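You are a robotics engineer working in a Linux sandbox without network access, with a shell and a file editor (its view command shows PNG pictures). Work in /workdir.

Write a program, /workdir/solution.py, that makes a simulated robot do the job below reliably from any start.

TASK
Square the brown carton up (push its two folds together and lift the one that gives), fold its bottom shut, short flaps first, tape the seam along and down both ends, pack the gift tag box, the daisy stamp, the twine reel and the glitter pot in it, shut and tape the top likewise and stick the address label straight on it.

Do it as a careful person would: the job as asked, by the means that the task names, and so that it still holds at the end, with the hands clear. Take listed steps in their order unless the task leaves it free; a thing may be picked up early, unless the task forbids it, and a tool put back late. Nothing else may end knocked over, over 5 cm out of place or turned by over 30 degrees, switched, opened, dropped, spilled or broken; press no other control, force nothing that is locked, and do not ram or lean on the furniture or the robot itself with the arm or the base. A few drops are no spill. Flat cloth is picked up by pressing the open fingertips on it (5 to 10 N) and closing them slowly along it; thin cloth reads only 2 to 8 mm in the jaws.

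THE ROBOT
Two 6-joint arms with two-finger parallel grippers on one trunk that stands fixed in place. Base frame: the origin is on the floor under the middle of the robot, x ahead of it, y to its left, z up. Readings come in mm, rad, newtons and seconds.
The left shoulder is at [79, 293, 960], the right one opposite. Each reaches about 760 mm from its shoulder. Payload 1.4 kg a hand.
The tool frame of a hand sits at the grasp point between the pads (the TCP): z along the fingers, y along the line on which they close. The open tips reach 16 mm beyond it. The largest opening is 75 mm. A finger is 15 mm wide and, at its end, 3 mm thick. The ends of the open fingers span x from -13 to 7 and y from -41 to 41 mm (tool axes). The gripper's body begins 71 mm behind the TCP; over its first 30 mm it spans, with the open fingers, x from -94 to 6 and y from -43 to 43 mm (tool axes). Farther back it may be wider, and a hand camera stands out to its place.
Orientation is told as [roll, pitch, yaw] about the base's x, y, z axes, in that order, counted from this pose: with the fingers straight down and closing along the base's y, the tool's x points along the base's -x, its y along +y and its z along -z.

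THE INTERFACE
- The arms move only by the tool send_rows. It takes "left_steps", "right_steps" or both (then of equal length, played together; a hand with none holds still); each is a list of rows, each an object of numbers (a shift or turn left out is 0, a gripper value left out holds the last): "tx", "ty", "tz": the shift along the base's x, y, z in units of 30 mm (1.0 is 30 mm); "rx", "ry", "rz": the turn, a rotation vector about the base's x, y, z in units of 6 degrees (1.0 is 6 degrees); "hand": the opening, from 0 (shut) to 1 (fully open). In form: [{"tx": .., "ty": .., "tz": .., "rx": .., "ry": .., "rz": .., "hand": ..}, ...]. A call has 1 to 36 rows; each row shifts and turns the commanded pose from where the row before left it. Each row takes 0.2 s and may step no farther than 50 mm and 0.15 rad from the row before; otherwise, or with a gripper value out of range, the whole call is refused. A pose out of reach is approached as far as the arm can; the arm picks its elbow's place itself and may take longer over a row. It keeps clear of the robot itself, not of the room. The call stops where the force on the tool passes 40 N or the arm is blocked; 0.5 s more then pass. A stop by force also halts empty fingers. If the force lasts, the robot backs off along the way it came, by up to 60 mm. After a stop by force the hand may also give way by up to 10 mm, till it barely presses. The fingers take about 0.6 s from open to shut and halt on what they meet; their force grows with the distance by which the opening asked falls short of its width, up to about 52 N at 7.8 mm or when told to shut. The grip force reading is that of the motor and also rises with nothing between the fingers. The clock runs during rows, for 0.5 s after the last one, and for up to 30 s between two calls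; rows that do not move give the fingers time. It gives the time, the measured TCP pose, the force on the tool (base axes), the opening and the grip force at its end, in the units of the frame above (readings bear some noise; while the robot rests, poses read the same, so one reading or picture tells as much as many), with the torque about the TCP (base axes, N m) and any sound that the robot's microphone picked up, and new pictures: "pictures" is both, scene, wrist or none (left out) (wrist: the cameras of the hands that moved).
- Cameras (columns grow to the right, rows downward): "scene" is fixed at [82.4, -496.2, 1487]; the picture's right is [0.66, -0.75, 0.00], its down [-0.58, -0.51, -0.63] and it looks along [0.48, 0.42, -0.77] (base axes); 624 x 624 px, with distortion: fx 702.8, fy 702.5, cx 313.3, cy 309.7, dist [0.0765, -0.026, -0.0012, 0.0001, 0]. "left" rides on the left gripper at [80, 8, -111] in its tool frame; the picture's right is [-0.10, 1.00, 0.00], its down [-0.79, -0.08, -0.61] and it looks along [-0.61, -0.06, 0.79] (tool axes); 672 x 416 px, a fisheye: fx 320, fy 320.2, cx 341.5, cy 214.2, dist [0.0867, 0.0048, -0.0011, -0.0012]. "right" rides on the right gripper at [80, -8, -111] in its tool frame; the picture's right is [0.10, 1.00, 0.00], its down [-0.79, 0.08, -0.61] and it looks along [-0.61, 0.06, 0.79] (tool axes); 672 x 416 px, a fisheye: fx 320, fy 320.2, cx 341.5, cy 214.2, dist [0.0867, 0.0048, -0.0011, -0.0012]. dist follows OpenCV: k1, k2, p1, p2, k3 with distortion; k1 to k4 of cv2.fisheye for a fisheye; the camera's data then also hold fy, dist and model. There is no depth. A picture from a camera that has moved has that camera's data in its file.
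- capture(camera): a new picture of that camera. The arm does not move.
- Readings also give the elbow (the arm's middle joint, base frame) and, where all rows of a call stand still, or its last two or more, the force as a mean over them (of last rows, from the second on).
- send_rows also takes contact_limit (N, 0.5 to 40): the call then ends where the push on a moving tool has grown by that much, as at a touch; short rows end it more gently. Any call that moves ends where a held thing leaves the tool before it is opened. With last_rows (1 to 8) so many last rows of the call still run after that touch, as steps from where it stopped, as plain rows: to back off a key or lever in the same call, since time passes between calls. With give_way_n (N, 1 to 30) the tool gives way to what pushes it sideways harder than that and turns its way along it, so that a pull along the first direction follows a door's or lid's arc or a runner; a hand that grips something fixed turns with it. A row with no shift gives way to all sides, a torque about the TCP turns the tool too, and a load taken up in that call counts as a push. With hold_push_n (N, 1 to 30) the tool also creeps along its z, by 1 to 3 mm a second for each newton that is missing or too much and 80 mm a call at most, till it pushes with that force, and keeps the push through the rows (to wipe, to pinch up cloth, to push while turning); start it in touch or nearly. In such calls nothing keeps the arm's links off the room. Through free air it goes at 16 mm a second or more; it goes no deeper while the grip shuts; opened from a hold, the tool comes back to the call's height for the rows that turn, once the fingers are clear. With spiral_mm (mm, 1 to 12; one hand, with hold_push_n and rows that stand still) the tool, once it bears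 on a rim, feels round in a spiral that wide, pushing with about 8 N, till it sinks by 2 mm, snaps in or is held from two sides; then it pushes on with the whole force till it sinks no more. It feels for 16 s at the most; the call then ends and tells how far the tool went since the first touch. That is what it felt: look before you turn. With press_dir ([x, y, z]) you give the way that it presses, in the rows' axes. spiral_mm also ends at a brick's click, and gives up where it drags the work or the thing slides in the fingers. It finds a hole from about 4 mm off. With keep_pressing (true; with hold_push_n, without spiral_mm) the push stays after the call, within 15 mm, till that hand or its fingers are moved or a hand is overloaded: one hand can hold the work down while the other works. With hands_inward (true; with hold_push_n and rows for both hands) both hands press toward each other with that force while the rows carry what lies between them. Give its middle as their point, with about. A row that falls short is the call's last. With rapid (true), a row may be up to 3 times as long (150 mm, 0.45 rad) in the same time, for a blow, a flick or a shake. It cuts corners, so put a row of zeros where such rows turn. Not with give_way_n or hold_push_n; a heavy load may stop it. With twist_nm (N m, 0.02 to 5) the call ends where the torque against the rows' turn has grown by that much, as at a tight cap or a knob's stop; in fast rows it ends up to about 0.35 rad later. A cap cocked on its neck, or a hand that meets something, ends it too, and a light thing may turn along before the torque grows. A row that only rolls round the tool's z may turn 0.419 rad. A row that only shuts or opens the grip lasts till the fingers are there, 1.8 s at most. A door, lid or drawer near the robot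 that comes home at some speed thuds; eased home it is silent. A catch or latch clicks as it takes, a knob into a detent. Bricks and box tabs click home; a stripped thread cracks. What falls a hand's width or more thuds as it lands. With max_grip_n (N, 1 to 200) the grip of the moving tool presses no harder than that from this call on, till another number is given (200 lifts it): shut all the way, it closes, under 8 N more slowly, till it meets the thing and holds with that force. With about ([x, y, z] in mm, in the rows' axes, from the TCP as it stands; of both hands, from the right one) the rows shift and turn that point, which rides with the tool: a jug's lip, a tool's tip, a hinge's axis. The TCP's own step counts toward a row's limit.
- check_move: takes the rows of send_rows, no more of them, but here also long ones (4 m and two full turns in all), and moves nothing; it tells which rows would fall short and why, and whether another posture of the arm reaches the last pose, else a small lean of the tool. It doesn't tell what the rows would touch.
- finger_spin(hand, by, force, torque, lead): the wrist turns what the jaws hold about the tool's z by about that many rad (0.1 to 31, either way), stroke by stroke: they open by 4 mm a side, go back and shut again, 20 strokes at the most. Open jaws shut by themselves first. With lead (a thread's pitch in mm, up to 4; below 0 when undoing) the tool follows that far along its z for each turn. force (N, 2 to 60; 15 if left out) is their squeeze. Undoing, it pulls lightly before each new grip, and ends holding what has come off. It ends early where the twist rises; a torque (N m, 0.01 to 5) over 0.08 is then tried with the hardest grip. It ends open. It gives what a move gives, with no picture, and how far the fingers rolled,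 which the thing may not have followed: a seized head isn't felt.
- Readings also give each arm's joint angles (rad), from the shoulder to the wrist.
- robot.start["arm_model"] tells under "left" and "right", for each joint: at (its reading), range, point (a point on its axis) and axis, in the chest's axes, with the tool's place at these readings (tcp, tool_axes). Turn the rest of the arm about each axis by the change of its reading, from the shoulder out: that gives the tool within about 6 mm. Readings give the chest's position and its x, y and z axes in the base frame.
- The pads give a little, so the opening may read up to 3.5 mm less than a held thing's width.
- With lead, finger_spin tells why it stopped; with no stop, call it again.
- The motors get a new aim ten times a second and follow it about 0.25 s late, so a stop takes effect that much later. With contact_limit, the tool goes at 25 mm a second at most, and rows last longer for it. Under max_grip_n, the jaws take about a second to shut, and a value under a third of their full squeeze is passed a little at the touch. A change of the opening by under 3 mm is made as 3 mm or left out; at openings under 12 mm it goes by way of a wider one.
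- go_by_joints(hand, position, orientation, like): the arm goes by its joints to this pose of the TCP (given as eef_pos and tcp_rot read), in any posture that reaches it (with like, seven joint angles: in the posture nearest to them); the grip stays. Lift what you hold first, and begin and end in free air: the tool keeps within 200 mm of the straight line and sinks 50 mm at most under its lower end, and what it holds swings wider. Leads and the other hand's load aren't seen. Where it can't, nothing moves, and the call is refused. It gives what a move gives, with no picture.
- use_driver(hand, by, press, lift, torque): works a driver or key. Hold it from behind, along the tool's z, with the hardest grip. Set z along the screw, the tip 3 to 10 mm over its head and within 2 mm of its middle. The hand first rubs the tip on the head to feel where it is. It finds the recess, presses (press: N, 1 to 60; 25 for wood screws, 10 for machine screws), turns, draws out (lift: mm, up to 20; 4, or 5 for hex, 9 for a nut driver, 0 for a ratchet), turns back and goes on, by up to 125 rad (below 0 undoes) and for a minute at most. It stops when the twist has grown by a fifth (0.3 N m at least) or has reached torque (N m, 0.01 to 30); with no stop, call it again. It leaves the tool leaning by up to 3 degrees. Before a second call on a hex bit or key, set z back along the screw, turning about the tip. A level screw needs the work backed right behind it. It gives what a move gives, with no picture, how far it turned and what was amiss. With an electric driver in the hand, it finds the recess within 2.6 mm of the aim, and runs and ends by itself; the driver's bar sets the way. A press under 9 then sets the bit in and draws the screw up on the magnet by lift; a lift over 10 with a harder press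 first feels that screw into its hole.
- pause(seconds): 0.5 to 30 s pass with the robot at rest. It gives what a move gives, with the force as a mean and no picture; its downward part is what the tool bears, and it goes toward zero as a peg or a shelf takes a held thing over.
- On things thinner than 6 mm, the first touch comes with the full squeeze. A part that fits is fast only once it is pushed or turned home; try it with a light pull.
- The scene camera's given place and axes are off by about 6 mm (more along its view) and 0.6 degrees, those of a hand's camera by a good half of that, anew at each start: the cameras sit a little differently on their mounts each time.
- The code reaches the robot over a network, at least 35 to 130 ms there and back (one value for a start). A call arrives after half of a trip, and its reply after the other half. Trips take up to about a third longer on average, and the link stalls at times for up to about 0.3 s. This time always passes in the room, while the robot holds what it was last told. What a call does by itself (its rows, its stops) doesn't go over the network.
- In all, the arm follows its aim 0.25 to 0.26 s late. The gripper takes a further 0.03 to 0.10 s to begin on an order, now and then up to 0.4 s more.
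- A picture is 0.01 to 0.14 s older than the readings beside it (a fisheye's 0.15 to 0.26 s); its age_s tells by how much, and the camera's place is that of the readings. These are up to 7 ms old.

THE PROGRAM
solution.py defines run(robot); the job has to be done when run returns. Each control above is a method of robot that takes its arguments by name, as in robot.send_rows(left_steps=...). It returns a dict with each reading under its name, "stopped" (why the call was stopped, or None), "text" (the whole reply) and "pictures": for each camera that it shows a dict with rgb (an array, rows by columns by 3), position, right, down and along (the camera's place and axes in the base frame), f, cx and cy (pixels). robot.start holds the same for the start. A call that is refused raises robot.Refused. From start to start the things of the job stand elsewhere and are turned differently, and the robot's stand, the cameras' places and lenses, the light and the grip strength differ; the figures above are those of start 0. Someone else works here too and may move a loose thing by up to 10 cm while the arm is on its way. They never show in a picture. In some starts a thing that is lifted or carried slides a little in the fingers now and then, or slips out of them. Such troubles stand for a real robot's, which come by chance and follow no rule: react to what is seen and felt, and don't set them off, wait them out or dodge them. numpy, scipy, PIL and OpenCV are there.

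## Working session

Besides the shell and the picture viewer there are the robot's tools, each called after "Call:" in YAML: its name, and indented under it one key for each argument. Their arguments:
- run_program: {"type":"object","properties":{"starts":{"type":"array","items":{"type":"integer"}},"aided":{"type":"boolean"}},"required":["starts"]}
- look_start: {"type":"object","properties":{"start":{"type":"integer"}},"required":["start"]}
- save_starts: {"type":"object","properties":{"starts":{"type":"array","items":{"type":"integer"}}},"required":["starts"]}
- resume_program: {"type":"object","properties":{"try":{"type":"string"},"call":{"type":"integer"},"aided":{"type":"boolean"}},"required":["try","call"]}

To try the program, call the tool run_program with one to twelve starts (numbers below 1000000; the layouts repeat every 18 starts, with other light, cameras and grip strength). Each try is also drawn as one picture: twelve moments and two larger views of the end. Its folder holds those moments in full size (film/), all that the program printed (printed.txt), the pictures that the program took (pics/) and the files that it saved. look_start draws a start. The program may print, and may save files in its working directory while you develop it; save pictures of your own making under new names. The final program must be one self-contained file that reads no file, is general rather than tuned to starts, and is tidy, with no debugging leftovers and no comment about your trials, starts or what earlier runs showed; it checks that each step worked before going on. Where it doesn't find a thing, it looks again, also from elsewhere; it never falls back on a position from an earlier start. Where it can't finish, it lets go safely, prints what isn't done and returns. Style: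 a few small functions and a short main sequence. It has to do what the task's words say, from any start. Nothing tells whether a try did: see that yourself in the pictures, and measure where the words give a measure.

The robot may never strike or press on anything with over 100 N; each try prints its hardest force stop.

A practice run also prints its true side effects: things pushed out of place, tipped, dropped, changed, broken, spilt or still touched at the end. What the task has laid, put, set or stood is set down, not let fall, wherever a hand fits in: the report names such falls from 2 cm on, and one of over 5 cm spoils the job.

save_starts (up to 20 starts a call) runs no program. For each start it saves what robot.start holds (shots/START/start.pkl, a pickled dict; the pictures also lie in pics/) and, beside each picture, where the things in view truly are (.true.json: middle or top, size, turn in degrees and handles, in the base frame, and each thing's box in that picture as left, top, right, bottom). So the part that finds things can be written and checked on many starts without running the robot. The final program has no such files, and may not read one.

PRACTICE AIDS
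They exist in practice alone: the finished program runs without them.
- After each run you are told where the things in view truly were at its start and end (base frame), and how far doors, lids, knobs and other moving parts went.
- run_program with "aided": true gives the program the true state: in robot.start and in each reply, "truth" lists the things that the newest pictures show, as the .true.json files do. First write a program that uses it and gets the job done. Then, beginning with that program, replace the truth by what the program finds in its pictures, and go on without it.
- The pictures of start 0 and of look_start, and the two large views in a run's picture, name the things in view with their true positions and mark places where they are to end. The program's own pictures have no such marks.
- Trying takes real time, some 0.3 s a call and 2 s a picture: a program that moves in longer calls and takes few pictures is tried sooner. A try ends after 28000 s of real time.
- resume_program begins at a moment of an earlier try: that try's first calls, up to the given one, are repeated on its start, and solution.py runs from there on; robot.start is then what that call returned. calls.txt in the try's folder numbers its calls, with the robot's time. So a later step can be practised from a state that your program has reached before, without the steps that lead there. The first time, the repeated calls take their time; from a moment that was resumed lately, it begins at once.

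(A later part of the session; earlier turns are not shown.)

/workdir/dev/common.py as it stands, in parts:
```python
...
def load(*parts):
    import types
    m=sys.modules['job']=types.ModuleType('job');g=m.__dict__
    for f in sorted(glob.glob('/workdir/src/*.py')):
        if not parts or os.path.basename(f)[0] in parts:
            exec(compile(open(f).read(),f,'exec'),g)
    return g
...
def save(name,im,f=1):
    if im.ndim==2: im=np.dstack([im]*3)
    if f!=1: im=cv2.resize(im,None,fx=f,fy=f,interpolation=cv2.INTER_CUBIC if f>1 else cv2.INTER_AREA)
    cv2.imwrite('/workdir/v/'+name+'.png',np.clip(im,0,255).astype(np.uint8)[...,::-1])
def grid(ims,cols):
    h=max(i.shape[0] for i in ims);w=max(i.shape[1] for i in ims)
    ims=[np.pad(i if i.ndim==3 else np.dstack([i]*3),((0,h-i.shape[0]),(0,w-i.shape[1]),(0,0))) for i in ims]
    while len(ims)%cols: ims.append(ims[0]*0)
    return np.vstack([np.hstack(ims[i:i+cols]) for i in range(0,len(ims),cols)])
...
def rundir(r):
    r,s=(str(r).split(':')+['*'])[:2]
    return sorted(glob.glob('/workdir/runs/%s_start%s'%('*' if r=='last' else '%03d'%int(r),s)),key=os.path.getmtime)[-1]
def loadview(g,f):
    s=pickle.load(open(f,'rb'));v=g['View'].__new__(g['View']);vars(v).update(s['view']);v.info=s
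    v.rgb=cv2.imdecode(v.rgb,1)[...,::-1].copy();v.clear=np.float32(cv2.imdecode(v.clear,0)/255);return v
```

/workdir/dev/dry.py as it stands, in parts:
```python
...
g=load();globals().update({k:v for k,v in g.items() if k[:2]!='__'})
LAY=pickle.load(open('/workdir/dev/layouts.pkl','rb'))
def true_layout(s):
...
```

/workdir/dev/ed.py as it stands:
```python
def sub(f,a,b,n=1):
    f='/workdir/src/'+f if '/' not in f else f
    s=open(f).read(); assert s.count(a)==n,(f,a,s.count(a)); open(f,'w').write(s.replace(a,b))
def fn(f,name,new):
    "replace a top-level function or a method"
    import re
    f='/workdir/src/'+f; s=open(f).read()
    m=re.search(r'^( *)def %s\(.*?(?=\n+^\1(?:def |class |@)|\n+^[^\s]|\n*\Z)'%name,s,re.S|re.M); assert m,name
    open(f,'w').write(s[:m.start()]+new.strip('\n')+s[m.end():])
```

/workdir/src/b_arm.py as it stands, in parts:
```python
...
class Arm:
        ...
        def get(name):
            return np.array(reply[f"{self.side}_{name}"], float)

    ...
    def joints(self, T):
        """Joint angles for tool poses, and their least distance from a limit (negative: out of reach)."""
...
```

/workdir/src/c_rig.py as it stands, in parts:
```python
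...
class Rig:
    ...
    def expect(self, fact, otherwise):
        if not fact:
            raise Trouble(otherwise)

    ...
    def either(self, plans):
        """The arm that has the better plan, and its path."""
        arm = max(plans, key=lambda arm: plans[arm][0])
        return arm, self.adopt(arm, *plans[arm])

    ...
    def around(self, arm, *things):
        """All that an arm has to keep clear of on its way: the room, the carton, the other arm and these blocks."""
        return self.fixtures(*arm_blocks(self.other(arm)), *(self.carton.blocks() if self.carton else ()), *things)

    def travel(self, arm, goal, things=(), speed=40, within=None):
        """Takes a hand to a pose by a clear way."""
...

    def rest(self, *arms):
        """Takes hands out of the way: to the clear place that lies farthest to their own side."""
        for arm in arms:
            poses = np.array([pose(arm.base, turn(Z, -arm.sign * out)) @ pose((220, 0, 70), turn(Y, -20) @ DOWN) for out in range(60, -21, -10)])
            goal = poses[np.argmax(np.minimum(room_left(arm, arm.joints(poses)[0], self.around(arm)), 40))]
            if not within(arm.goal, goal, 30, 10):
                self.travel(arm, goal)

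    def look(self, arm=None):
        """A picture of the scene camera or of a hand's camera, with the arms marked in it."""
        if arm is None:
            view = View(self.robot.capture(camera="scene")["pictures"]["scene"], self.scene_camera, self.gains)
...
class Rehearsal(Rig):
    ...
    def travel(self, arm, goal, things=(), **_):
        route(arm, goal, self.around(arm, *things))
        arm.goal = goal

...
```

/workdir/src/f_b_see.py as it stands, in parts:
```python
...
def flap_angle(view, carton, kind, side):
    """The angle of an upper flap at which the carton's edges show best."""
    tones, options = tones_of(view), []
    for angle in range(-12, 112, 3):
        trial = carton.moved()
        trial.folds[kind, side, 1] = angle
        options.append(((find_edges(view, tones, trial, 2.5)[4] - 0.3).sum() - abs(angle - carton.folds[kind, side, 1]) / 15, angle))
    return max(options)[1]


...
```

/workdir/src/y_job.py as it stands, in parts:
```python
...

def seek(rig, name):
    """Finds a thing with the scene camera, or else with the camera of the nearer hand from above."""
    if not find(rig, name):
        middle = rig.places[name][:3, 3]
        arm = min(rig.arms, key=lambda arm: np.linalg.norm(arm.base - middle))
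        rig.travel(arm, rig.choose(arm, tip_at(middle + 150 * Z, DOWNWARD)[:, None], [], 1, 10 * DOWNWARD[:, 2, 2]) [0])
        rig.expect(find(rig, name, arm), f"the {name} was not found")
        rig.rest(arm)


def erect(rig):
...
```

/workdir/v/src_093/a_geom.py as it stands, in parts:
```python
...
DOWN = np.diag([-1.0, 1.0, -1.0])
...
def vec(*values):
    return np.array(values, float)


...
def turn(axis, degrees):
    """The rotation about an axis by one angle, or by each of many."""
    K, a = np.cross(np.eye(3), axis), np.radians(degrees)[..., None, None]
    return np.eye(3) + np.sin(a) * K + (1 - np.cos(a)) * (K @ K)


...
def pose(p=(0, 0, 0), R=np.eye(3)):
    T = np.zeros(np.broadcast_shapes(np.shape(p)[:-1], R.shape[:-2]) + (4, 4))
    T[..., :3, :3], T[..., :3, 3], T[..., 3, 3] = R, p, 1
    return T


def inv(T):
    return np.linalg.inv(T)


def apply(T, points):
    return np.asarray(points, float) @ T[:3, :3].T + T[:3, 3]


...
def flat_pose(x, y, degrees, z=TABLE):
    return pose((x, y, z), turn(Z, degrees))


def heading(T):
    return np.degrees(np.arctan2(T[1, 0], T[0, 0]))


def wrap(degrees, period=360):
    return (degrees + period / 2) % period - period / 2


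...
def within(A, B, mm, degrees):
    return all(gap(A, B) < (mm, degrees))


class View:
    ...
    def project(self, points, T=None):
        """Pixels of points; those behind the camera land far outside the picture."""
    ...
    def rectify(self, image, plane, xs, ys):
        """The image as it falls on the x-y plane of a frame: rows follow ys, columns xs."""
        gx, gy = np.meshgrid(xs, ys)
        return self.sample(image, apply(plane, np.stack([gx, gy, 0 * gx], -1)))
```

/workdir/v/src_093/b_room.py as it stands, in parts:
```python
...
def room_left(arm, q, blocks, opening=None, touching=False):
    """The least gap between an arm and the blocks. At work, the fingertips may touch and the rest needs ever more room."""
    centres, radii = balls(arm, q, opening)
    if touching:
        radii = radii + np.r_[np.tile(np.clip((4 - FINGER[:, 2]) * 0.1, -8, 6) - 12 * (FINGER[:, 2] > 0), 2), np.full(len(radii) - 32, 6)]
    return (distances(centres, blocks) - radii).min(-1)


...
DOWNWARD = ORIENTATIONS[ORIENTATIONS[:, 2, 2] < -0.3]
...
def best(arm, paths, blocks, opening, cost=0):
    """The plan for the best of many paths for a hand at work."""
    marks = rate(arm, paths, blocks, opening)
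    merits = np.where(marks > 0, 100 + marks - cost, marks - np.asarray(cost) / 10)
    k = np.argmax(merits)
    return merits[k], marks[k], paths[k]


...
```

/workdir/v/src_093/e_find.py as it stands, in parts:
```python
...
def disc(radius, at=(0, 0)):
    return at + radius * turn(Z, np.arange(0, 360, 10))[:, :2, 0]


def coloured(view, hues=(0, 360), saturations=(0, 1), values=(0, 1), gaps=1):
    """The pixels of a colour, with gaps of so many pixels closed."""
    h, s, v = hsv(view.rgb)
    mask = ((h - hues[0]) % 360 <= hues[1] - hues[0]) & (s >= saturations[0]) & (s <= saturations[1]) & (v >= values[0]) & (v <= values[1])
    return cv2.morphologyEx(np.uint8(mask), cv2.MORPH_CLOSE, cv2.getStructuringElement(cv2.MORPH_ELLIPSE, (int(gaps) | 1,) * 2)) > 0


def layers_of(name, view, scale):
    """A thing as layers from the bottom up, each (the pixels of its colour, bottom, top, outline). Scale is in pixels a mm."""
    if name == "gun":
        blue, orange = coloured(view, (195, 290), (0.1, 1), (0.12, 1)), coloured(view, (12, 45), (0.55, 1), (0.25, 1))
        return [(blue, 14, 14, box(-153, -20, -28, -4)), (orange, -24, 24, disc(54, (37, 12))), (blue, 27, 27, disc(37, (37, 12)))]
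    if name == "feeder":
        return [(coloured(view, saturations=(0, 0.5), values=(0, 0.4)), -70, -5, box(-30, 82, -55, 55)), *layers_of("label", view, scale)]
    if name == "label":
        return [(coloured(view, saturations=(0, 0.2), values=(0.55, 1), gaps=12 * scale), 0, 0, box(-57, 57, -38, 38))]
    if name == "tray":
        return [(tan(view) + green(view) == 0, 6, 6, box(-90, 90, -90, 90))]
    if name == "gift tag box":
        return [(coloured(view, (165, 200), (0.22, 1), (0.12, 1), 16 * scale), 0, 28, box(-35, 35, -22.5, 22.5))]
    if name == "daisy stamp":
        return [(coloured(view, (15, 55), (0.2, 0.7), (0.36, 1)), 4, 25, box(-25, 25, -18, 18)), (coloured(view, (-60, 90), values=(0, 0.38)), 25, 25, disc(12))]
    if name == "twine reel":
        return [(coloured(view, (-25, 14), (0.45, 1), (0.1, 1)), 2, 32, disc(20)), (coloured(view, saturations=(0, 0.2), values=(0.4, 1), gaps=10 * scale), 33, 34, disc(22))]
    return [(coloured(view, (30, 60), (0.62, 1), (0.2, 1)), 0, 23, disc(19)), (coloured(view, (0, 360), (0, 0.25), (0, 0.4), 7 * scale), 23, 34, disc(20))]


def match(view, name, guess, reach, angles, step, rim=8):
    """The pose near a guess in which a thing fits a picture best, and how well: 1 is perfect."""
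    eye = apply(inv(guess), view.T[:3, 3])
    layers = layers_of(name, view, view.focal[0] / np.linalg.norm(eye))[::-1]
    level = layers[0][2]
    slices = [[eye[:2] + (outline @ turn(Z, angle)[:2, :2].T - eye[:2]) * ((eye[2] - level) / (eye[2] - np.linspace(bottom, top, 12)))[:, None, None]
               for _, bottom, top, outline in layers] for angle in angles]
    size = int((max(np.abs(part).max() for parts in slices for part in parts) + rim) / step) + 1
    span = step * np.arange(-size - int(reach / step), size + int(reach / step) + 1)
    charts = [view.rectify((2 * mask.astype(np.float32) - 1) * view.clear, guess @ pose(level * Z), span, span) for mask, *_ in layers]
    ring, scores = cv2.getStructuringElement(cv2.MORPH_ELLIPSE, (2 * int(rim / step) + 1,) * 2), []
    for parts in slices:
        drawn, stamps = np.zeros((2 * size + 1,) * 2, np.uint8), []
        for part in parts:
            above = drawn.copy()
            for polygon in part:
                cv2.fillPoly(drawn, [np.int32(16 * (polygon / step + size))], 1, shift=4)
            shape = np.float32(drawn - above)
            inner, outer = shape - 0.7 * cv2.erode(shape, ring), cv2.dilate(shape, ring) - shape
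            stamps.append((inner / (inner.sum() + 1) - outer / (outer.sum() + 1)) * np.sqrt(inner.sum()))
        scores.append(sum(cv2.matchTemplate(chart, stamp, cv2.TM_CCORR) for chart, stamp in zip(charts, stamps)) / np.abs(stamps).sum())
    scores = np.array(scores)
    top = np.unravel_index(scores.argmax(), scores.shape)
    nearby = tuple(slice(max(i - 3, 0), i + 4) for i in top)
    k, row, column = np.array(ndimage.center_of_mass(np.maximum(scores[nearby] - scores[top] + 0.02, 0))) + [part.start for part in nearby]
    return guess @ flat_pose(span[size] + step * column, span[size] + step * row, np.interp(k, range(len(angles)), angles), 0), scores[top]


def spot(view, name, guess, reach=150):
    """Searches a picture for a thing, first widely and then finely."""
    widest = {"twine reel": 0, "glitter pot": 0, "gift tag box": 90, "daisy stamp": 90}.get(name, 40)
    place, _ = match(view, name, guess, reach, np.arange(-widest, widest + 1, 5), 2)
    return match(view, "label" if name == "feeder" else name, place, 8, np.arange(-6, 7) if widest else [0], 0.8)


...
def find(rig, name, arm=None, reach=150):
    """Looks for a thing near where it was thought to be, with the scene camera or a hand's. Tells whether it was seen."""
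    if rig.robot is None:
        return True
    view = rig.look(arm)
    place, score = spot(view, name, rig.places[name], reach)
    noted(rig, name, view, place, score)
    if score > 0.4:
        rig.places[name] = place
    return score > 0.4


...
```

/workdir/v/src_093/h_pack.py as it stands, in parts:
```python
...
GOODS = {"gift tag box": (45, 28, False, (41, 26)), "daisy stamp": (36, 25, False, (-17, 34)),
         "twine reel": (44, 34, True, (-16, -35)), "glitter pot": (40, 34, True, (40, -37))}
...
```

View /workdir/v/a.png

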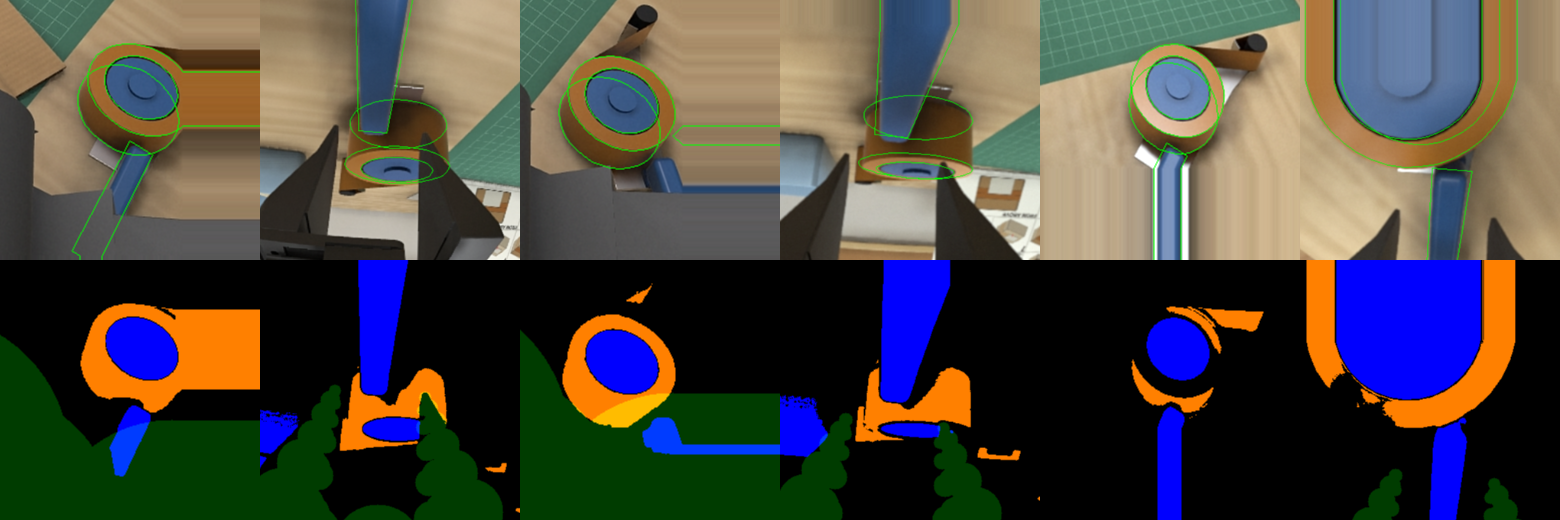

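```bash
cd /workdir; python3 - <<'E'
import sys; sys.path.insert(0,'/workdir/dev')
from ed import *
fn('c_rig.py','rest','''
    def rest(self, *arms):
        """Takes hands out of the way: to the clear place that lies farthest to their own side."""
        outs = np.arange(100, -21, -10)
        for arm in arms:
            poses = pose(arm.base, turn(Z, -arm.sign * outs)) @ pose((220, 0, 70), turn(Y, -20) @ DOWN)
            rooms = room_left(arm, arm.joints(poses)[0], self.around(arm))
            goal = poses[np.argmax(np.minimum(rooms, 30) - np.abs(outs - 70 - 30 * arm.sign) / 100)]
            if not within(arm.goal, goal, 30, 10):
                self.travel(arm, goal)
''')
fn('e_find.py','match','''
def match(view, name, guess, reach, angles, step, rim=8):
    """The pose near a guess in which a thing fits a picture best, and how well it fits where it is not hidden: 1 is perfect."""
    eye = apply(inv(guess), view.T[:3, 3])
    layers = layers_of(name, view, view.focal[0] / np.linalg.norm(eye))[::-1]
    level = layers[0][2]
    slices = [[eye[:2] + (outline @ turn(Z, angle)[:2, :2].T - eye[:2]) * ((eye[2] - level) / (eye[2] - np.linspace(bottom, top, 12)))[:, None, None]
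               for _, bottom, top, outline in layers] for angle in angles]
    size = int((max(np.abs(part).max() for parts in slices for part in parts) + rim) / step) + 1
    span = step * np.arange(-size - int(reach / step), size + int(reach / step) + 1)
    charts = np.array([view.rectify((2 * mask.astype(np.float32) - 1) * view.clear, guess @ pose(level * Z), span, span) for mask, *_ in layers])
    stamps = np.array([stamps_of([part / step + size for part in parts], 2 * size + 1, int(rim / step)) for parts in slices])
    scores = np.array([sum(cv2.matchTemplate(*pair, cv2.TM_CCORR) for pair in zip(charts, each)) / np.abs(each).sum() for each in stamps])
    scores -= np.abs(angles)[:, None, None] / 3000
    top = np.unravel_index(scores.argmax(), scores.shape)
    nearby = tuple(slice(max(i - 3, 0), i + 4) for i in top)
    k, row, column = np.array(ndimage.center_of_mass(np.maximum(scores[nearby] - scores[top] + 0.02, 0))) + [part.start for part in nearby]
    products = stamps[top[0]] * charts[:, top[1]:top[1] + 2 * size + 1, top[2]:top[2] + 2 * size + 1]
    shown = np.abs(products[-1]).sum() > 0.25 * np.abs(stamps[top[0], -1]).sum()
    place = guess @ flat_pose(span[size] + step * column, span[size] + step * row, np.interp(k, range(len(angles)), angles), 0)
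    return place, shown * products.sum() / max(np.abs(products).sum(), 0.6 * np.abs(stamps[top[0]]).sum())
''')
sub('e_find.py','def match(view','''def stamps_of(parts, size, rim):
    """Patterns for layers, each given as polygons and hiding those after it: positive inside it, negative on a rim around it."""
    ring, drawn, stamps = cv2.getStructuringElement(cv2.MORPH_ELLIPSE, (2 * rim + 1,) * 2), np.zeros((size, size), np.uint8), []
    for polygons in parts:
        above = drawn.copy()
        for polygon in polygons:
            cv2.fillPoly(drawn, [np.int32(16 * polygon)], 1, shift=4)
        shape = np.float32(drawn - above)
        inner, outer = shape - 0.7 * cv2.erode(shape, ring), cv2.dilate(shape, ring) - shape
        stamps.append((inner / (inner.sum() + 1) - outer / (outer.sum() + 1)) * np.sqrt(inner.sum()))
    return stamps


def match(view''')
sub('f_b_see.py','range(-12, 112, 3)','range(-12, 136, 3)')
E
cd dev; cat > ef.py <<'E'
"""finder evaluation on saved views: ef.py RUNGLOB [thing]"""
from common import *
g=load();globals().update({k:v for k,v in g.items() if k[:2]!='__'})
TRUE={'gun':'blue tape gun','feeder':'address label','label':'address label','tray':'picking tray'}
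for d in sorted(glob.glob('/workdir/runs/'+sys.argv[1])):
    out=[];res=[]
    for f in sorted(glob.glob(d+'/v_*find_*')):
        v=loadview(g,f);n=v.info['thing']
        if len(sys.argv)>2 and sys.argv[2] not in n: continue
        place,score=spot(v,n,v.info['places'][n]);t=v.info['truth'].get(TRUE.get(n,n))
        res.append((f,n,v.fisheye,score,place,t))
    offs=[p[:2,3]-t['centre'][:2] for f,n,h,s,p,t in res if t and s>.55]
    off=np.median(offs,0) if offs else 0
    print(os.path.basename(d),' '.join(f"{int(os.path.basename(f)[2:6])}{n.split()[-1]}{'H' if h else ''} {s:.2f}"+(' e%.0f'%np.linalg.norm(p[:2,3]-t['centre'][:2]-off)+('' if n in('twine reel','glitter pot') else '/%.0f'%wrap(heading(p)-t['yaw'],90)) if t else '')+';' for f,n,h,s,p,t in res))
E
OMP_NUM_THREADS=1 python3 ef.py '09[34]*'
```

```text
093_start0 60gun 0.00 e3/-1; 61feeder 0.98 e0/0; 62tray 0.61 e2/-1; 63box 0.83 e1/-4; 64stamp 0.89 e1/-3; 65reel 0.61 e0; 66pot 0.67 e2;
093_start16 59gun 0.69 e1/0; 60feeder 0.86 e2/1; 61tray 0.57 e6/-0; 62box 0.77 e2/-3; 63stamp 0.81 e0/-2; 64reel 0.57 e2; 65pot 0.57 e5;
093_start17 59gun 0.74 e7/1; 60feeder 0.92 e3/1; 61tray 0.57 e6/1; 62box 0.84 e1/-1; 63stamp 0.85 e1/-1; 64reel 0.61 e1; 65pot 0.63 e3;
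093_start3 60gun 0.70 e4/1; 61feeder 0.74 e0/-1; 62tray 0.54 e5/-1; 63box 0.71 e0/-3; 64stamp 0.83 e2/-4; 65reel 0.64 e1; 66pot 0.60 e2;
094_start0 60gun 0.00 e3/-1; 61feeder 0.99 e0/0; 62tray 0.61 e2/-1; 63box 0.86 e1/-3; 64stamp 0.89 e0/-3; 65reel 0.61 e1; 66pot 0.67 e3; 219gunH 0.63 e4/-0; 230gun 0.00;
094_start10 57gun 0.82 e4/-0; 58feeder 0.00 e98/31; 61feederH 0.89 e1/0; 63tray 0.46 e69/2; 66trayH 0.68 e4/0; 68box 0.68 e2/-1; 69stamp 0.44 e82/-10; 72stampH 0.74 e1/3; 74reel 0.62 e1; 75pot 0.56 e4;
094_start11 60gun 0.76; 61feeder 0.83 e1/0; 62tray 0.53 e6/-0; 63box 0.72 e2/-5; 64stamp 0.75 e3/-3; 65reel 0.60 e1; 66pot 0.56 e1; 248gunH 0.54 e13/-1; 259gun 0.00; 335gunH 0.81 e4/-0; 493box 0.66 e5/-11; 500boxH 0.84 e2/-2; 519boxH 0.93 e2/-1; 526boxH 0.94 e2/-0;
094_start16 59gun 0.69 e1/0; 60feeder 0.86 e3/1; 61tray 0.57 e6/-0; 62box 0.77 e2/-3; 63stamp 0.81 e1/-2; 64reel 0.57 e2; 65pot 0.57 e5; 265gunH 0.63 e1/-0; 274gun 0.62; 351gunH 0.85 e3/-1;
094_start2 60gun 0.00 e93/-10; 63gunH 0.80 e7/-1; 65feeder 0.40 e162/-33; 68feederH 0.96 e2/-0; 70tray 0.18 e212/2; 73trayH 0.61 e6/-0; 75box 0.00 e256/-9; 78boxH 0.73 e0/-1; 80stamp 0.00 e143/-9; 83stampH 0.75 e0/-1; 85reel 0.00 e218; 88reelH 0.25 e96; 97gun 0.00 e106/-11; 100gunH 0.80 e7/-1; 102feeder 0.37 e169/-37; 105feederH 0.95 e2/-0; 107tray 0.17 e203/0; 110trayH 0.61 e5/-0; 112box 0.00 e252/-8; 115boxH 0.73 e0/-1; 117stamp 0.26 e157/24; 120stampH 0.74 e0/-0; 122reel 0.00 e215; 125reelH 0.24 e102; 134gun 0.00 e100/-12; 137gunH 0.81 e7/-1; 139feeder 0.37 e170/-39; 142feederH 0.97 e2/-0; 144tray 0.00 e144/5; 147trayH 0.62 e5/-0; 149box 0.00 e251/-7; 152boxH 0.74 e0/-1; 154stamp 0.26 e157/22; 157stampH 0.69 e0/-0; 159reel 0.00 e215; 162reelH 0.26 e102;
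094_start8 59gun 0.73; 60feeder 0.92 e4/-3; 61tray 0.00 e4/-0; 64trayH 0.71 e6/0; 66box 0.00 e230/-37; 69boxH 0.56 e2/1; 78gun 0.73; 79feeder 0.45 e4/-2; 82feederH 0.93 e1/0; 84tray 0.00 e8/-1; 87trayH 0.70 e6/0; 89box 0.00 e219/-38; 92boxH 0.56 e2/0; 101gun 0.73; 102feeder 0.39 e4/-2; 105feederH 0.93 e2/0; 107tray 0.00 e9/-0; 110trayH 0.72 e6/0; 112box 0.00 e213/-38; 115boxH 0.56 e2/-0;
```

```bash
cd /workdir/dev; cat > sf.py <<'E'
"""show finds: sf.py RUN:start/call ..."""
from common import *
g=load();globals().update({k:v for k,v in g.items() if k[:2]!='__'});ims=[]
for a in sys.argv[1:]:
    r,c=a.split('/');v=loadview(g,glob.glob(rundir(r)+'/v_%04d_find*'%int(c))[0]);n=v.info['thing']
    P,sc=spot(v,n,v.info['places'][n]);im=v.rgb.copy();L=layers_of(n,v,v.focal[0]/np.linalg.norm(v.T[:3,3]-P[:3,3]))
    m=np.dstack([L[0][0]*255,(v.clear<.5)*90,L[-1][0]*255]).astype(np.uint8)
    for _,b,t,o in L:
        for z in (b,t): cv2.polylines(im,[np.int32(v.project(apply(P,np.column_stack([o,np.full(len(o),z)]))))],True,(0,255,0),1)
    cv2.putText(im,'%s %.2f'%(a,sc),(5,20),0,.6,(255,255,0),2)
    ims.append(cv2.resize(np.hstack([im,m]),None,fx=.55,fy=.55,interpolation=cv2.INTER_AREA))
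save('a',grid(ims,2))
E
python3 sf.py 94:2/88 94:8/69 94:11/248 94:11/335
```

```text
(no output)
```

View /workdir/v/a.png

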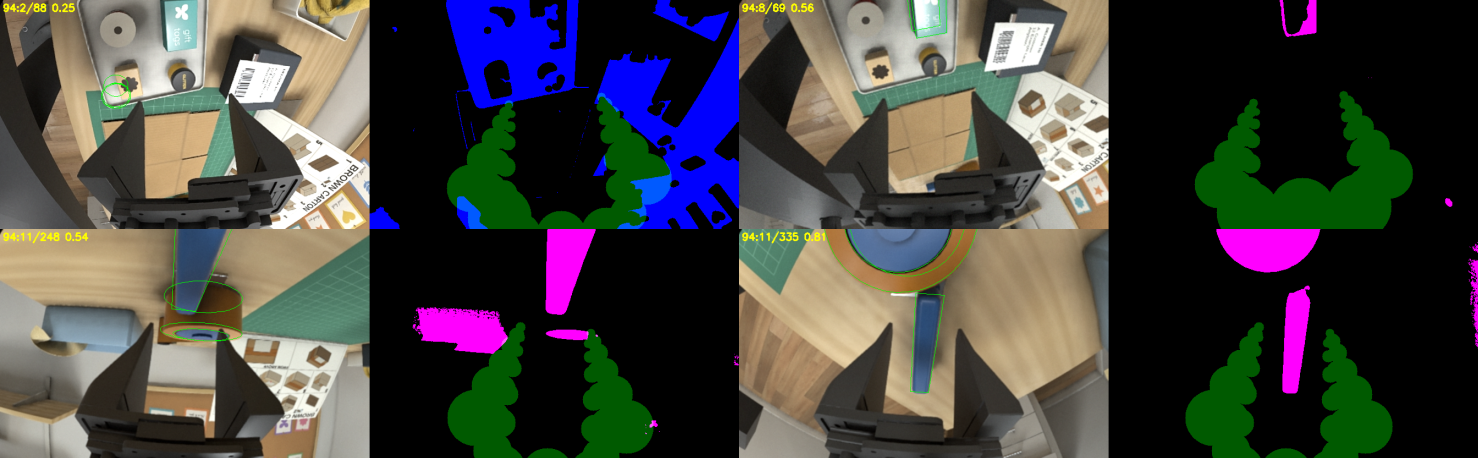

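```bash
cd /workdir/dev; python3 - <<'E'
from common import *
g=load();globals().update({k:v for k,v in g.items() if k[:2]!='__'});ims=[]
for f in sorted(glob.glob('/workdir/runs/094*/v_*find*')):
    v=loadview(g,f);t=v.info['truth'].get('twine reel')
    if not t or (not v.fisheye and 'reel' not in f): continue
    c=vec(*t['centre'])+(0,0,10);px=v.project(c);d=np.linalg.norm(v.T[:3,3]-c);r=int(55*v.focal[0]/d)
    if not (20<px[0]<650 and 20<px[1]<(400 if v.fisheye else 600)) or (v.fisheye and int(os.path.basename(f)[2:6]) in range(97,170)): continue
    im=cv2.resize(cv2.getRectSubPix(v.rgb,(2*r,2*r),tuple(map(float,px))),(150,150),interpolation=cv2.INTER_CUBIC)
    cv2.putText(im,f.split('start')[1].replace('/v_0',' ')[:7],(2,12),0,.4,(255,255,0),1);ims.append(im)
save('a',grid(ims[:30],10))
E
```

```text
(no output)
```

View /workdir/v/a.png

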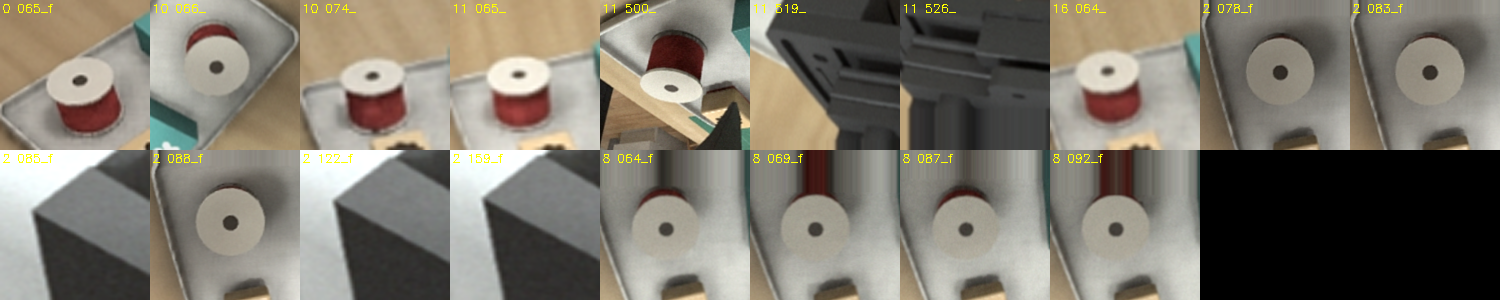

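```bash
cd /workdir; python3 - <<'E'
import sys; sys.path.insert(0,'/workdir/dev')
from ed import *
sub('e_find.py','''2, 32, disc(20)), (coloured(view, saturations=(0, 0.2), values=(0.4, 1), gaps=10 * scale), 33, 34, disc(22))]''','''2, 32, disc(18.5)), (None, 33, 34, disc(22)), (darker(view, 20 * scale), 34, 34, disc(4.8))]''')
sub('e_find.py','def layers_of','''def darker(view, reach):
    """The pixels that are much darker than most within so many pixels."""
    light = view.rgb.max(2)
    return light < 0.75 * cv2.medianBlur(light, 2 * int(reach / 2) + 3)


def layers_of''')
sub('e_find.py','''each (the pixels of its colour, bottom''','''each (the pixels of its colour if it has one, bottom''')
sub('e_find.py','''    charts = np.array([view.rectify((2 * mask.astype(np.float32) - 1) * view.clear, guess @ pose(level * Z), span, span) for mask, *_ in layers])
    stamps = np.array([stamps_of([part / step + size for part in parts], 2 * size + 1, int(rim / step)) for parts in slices])
''','''    telling = [k for k, layer in enumerate(layers) if layer[0] is not None]
    charts = np.array([view.rectify((2 * layers[k][0].astype(np.float32) - 1) * view.clear, guess @ pose(level * Z), span, span) for k in telling])
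    stamps = np.array([stamps_of([part / step + size for part in parts], 2 * size + 1, int(rim / step)) for parts in slices])[:, telling]
''')
sub('e_find.py','.sum() > 0.25 *','.sum() >= 0.25 *')
sub('e_find.py','score > 0.4:','score > 0.48:')
sub('e_find.py','return score > 0.4','return score > 0.48')
fn('y_job.py','seek','''
def seek(rig, name):
    """Finds a thing with the scene camera, or else with a hand's camera from above."""
    if not find(rig, name):
        poses = pose(rig.places[name][:3, 3], DOWNWARD) @ pose((30, 0, -160))
        arm, plan = rig.either({arm: best(arm, poses[:, None], rig.around(arm), 1, 20 * DOWNWARD[:, 2, 2]) for arm in rig.arms})
        rig.travel(arm, plan[0])
        rig.expect(find(rig, name, arm), f"the {name} was not found")
        rig.rest(arm)
''')
E
cd dev; OMP_NUM_THREADS=1 python3 ef.py '09[34]*' reel | cut -c1-200; python3 - <<'E'
from common import *
g=load();globals().update({k:v for k,v in g.items() if k[:2]!='__'})
for f in sorted(glob.glob('/workdir/runs/094*/v_*find*')):
    v=loadview(g,f);T=v.info['truth']
    if not v.fisheye or int(os.path.basename(f)[2:6]) in range(97,170): continue
    o=[]
    for n in GOODS:
        if n in T and 0<v.project(vec(*T[n]['centre']))[1]<400:
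            p,s=spot(v,n,flat_pose(*vec(*T[n]['centre'][:2])+(20,-15),0,744),110);o.append('%s %.2f %s'%(n.split()[-1],s,(p[:2,3]-T[n]['centre'][:2]).round()))
    if o: print(f[23:-4],*o)
E
```

```text
093_start0 65reel 0.92 e0;
093_start16 64reel 0.80 e0;
093_start17 64reel 0.92 e0;
093_start3 65reel 0.81 e0;
094_start0 65reel 0.92 e0;
094_start10 74reel 0.84 e0;
094_start11 65reel 0.75 e0;
094_start16 64reel 0.80 e0;
094_start2 85reel 0.00 e200; 88reelH 0.92 e0; 122reel 0.00 e202; 125reelH 0.94 e0; 159reel 0.00 e200; 162reelH 0.94 e0;
094_start8 
0/v_0219_find_gun box 0.00 [134. -11.] stamp 0.00 [ 130. -119.] reel 0.00 [ 133. -122.] pot 0.24 [131.  28.]
10/v_0061_find_feeder box 0.78 [ -5. -11.] stamp 0.38 [ -4. -10.] reel 0.89 [ -4. -10.] pot 0.56 [ -5. -11.]
10/v_0066_find_tray box 0.88 [ -4. -10.] stamp 0.28 [ 69. -22.] reel 0.86 [ -5. -10.] pot 0.52 [ -5. -10.]
10/v_0072_find_stamp box 0.86 [ -5. -11.] stamp 0.74 [ -5. -10.] pot 0.65 [ -4. -12.]
11/v_0248_find_gun box 0.00 [134. -98.] stamp 0.00 [ 134. -127.] pot 0.29 [ 135. -101.]
11/v_0500_find_box box 0.84 [-5. -5.] stamp 0.75 [-4. -1.] reel 0.92 [-4. -5.] pot 0.57 [-6. -9.]
11/v_0519_find_box box 0.89 [ -6. -10.] stamp 0.29 [-78. -36.] reel 0.00 [  -1. -125.] pot 0.72 [-4. -8.]
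11/v_0526_find_box box 0.91 [-7. -7.] stamp 0.37 [ -1. -42.] reel 0.00 [  59. -119.] pot 0.52 [-8. -5.]
16/v_0265_find_gun box 0.00 [ 133. -110.] stamp 0.00 [ 119. -121.] reel 0.00 [-39. -74.] pot 0.00 [133. -26.]
2/v_0068_find_feeder box 0.98 [2. 3.]
2/v_0073_find_tray box 0.90 [4. 3.] stamp 0.73 [3. 3.] reel 0.00 [4. 4.] pot 0.69 [5. 2.]
2/v_0078_find_box box 0.72 [3. 2.] stamp 0.77 [3. 3.] reel 0.94 [4. 3.] pot 0.63 [4. 1.]
2/v_0083_find_stamp box 0.71 [3. 2.] stamp 0.75 [3. 3.] reel 0.78 [3. 3.] pot 0.57 [3. 1.]
2/v_0088_find_reel box 0.70 [3. 2.] stamp 0.74 [3. 3.] reel 0.96 [4. 3.] pot 0.51 [4. 1.]
8/v_0064_find_tray box 0.72 [-7.  2.] stamp 0.77 [-5.  1.] reel 0.88 [-6.  1.] pot 0.59 [-5. -1.]
8/v_0069_find_box box 0.56 [-8.  2.] stamp 0.75 [-6.  1.] reel 0.86 [-6.  1.] pot 0.57 [-6. -1.]
8/v_0082_find_feeder stamp 0.23 [135.   7.] reel 0.17 [ 85. -69.] pot 0.54 [-4.  1.]
8/v_0087_find_tray box 0.73 [-7.  2.] stamp 0.77 [-6.  1.] reel 0.86 [-6.  1.] pot 0.61 [-5. -1.]
8/v_0092_find_box box 0.56 [-8.  2.] stamp 0.75 [-5.  1.] reel 0.83 [-6.  1.] pot 0.56 [-6. -0.]
```

```bash
cd /workdir; ls; ls src dev runs | head -120; wc -l src/*.py; cat build.sh lg.sh
```

```text
__pycache__
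build.sh
dev
go.sh
lg.sh
pics
runs
shots
solution.py
src
start0
truthtab.py
v
dev:
calres.pkl
calsets.pkl
ck.py
common.py
d1.py
d2.py
d3.py
d4.py
dry.py
e1.py
e2.py
e3.py
e4.py
e5.py
e6.py
e7.py
e8.py
e_cal.py
ed.py
ef.py
fake.py
guns.pkl
harness.py
harness_old.py
kfit.py
layouts.pkl
mats.pkl
sf.py
sheet.py
t1.py
t10.py
t11.py
t12.py
t13.py
t14.py
t15.py
t16.py
t17.py
t18.py
t19.py
t2.py
t20.py
t21.py
t22.py
t23.py
t3.py
t30.py
t31.py
t32.py
t33.py
t34.py
t35.py
t36.py
t37.py
t38.py
t4.py
t40.py
t41.py
t5.py
t50.py
t51.py
t52.py
t53.py
t54.py
t55.py
t56.py
t57.py
t6.py
t7.py
t8.py
t9.py
trace.txt
x.py

runs:
002_start1
003_start16
004_start16
004_start5
005_start16
006_start16
007_start16
008_start16
009_start16
010_start16
011_start16
012_start16
013_start16
014_start16
015_start16
016_start16
017_start16
018_start16
019_start16
020_start16
021_start16
022_start16
023_start16
024_start16
025_start16
026_start16
027_start16
028_start16
029_start16
030_start16
031_start16
032_start16
033_start16
034_start16
035_start16
036_start16
037_start16
038_start16
039_start16
040_start16
041_start16
042_start16
043_start16
044_start16
   150 src/a_geom.py
   163 src/b_arm.py
   186 src/b_room.py
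   214 src/c_rig.py
   162 src/d_mat.py
    63 src/e_cal.py
   137 src/e_find.py
    49 src/f_a_model.py
   150 src/f_b_see.py
   290 src/f_c_fold.py
   161 src/g_gun.py
    94 src/h_pack.py
    63 src/i_label.py
   265 src/y_job.py
     9 src/z_run.py
  2156 total
#!/bin/bash
# usage: build.sh experiment [checkpoint file]
cd /workdir; cat src/[a-y]*.py dev/harness.py $1 > solution.py
if [ -n "$2" ]; then echo "CK = '$(base64 -w0 $2)'" >> solution.py; grep "CHECKPOINT $(basename $2 .pkl | cut -c4-) " $(dirname $2)/log.txt; else echo "CK = ''" >> solution.py; fi
python3 -m py_compile solution.py
#!/bin/bash
# lg.sh RUN[:start] [from call] [to call]
r=${1%%:*}; s=${1#*:}; [ "$s" = "$1" ] && s='*'
if [ "$r" = last ]; then d=$(ls -dt /workdir/runs/*_start$s | head -1); else d=$(ls -d /workdir/runs/$(printf %03d $((10#$r)))_start$s | head -1); fi; echo $d
awk -v a=${2:-0} -v b=${3:-99999} -F'[][]' '/^\[/{n=$2+0} n>=a&&n<=b' $d/log.txt | sed 's/array//g; s/np.float64//g; s/  */ /g; s/\[ /[/g; s/\.0,/,/g; s/\. / /g; s/\.\]/]/g' | cut -c1-${W:-260}
```

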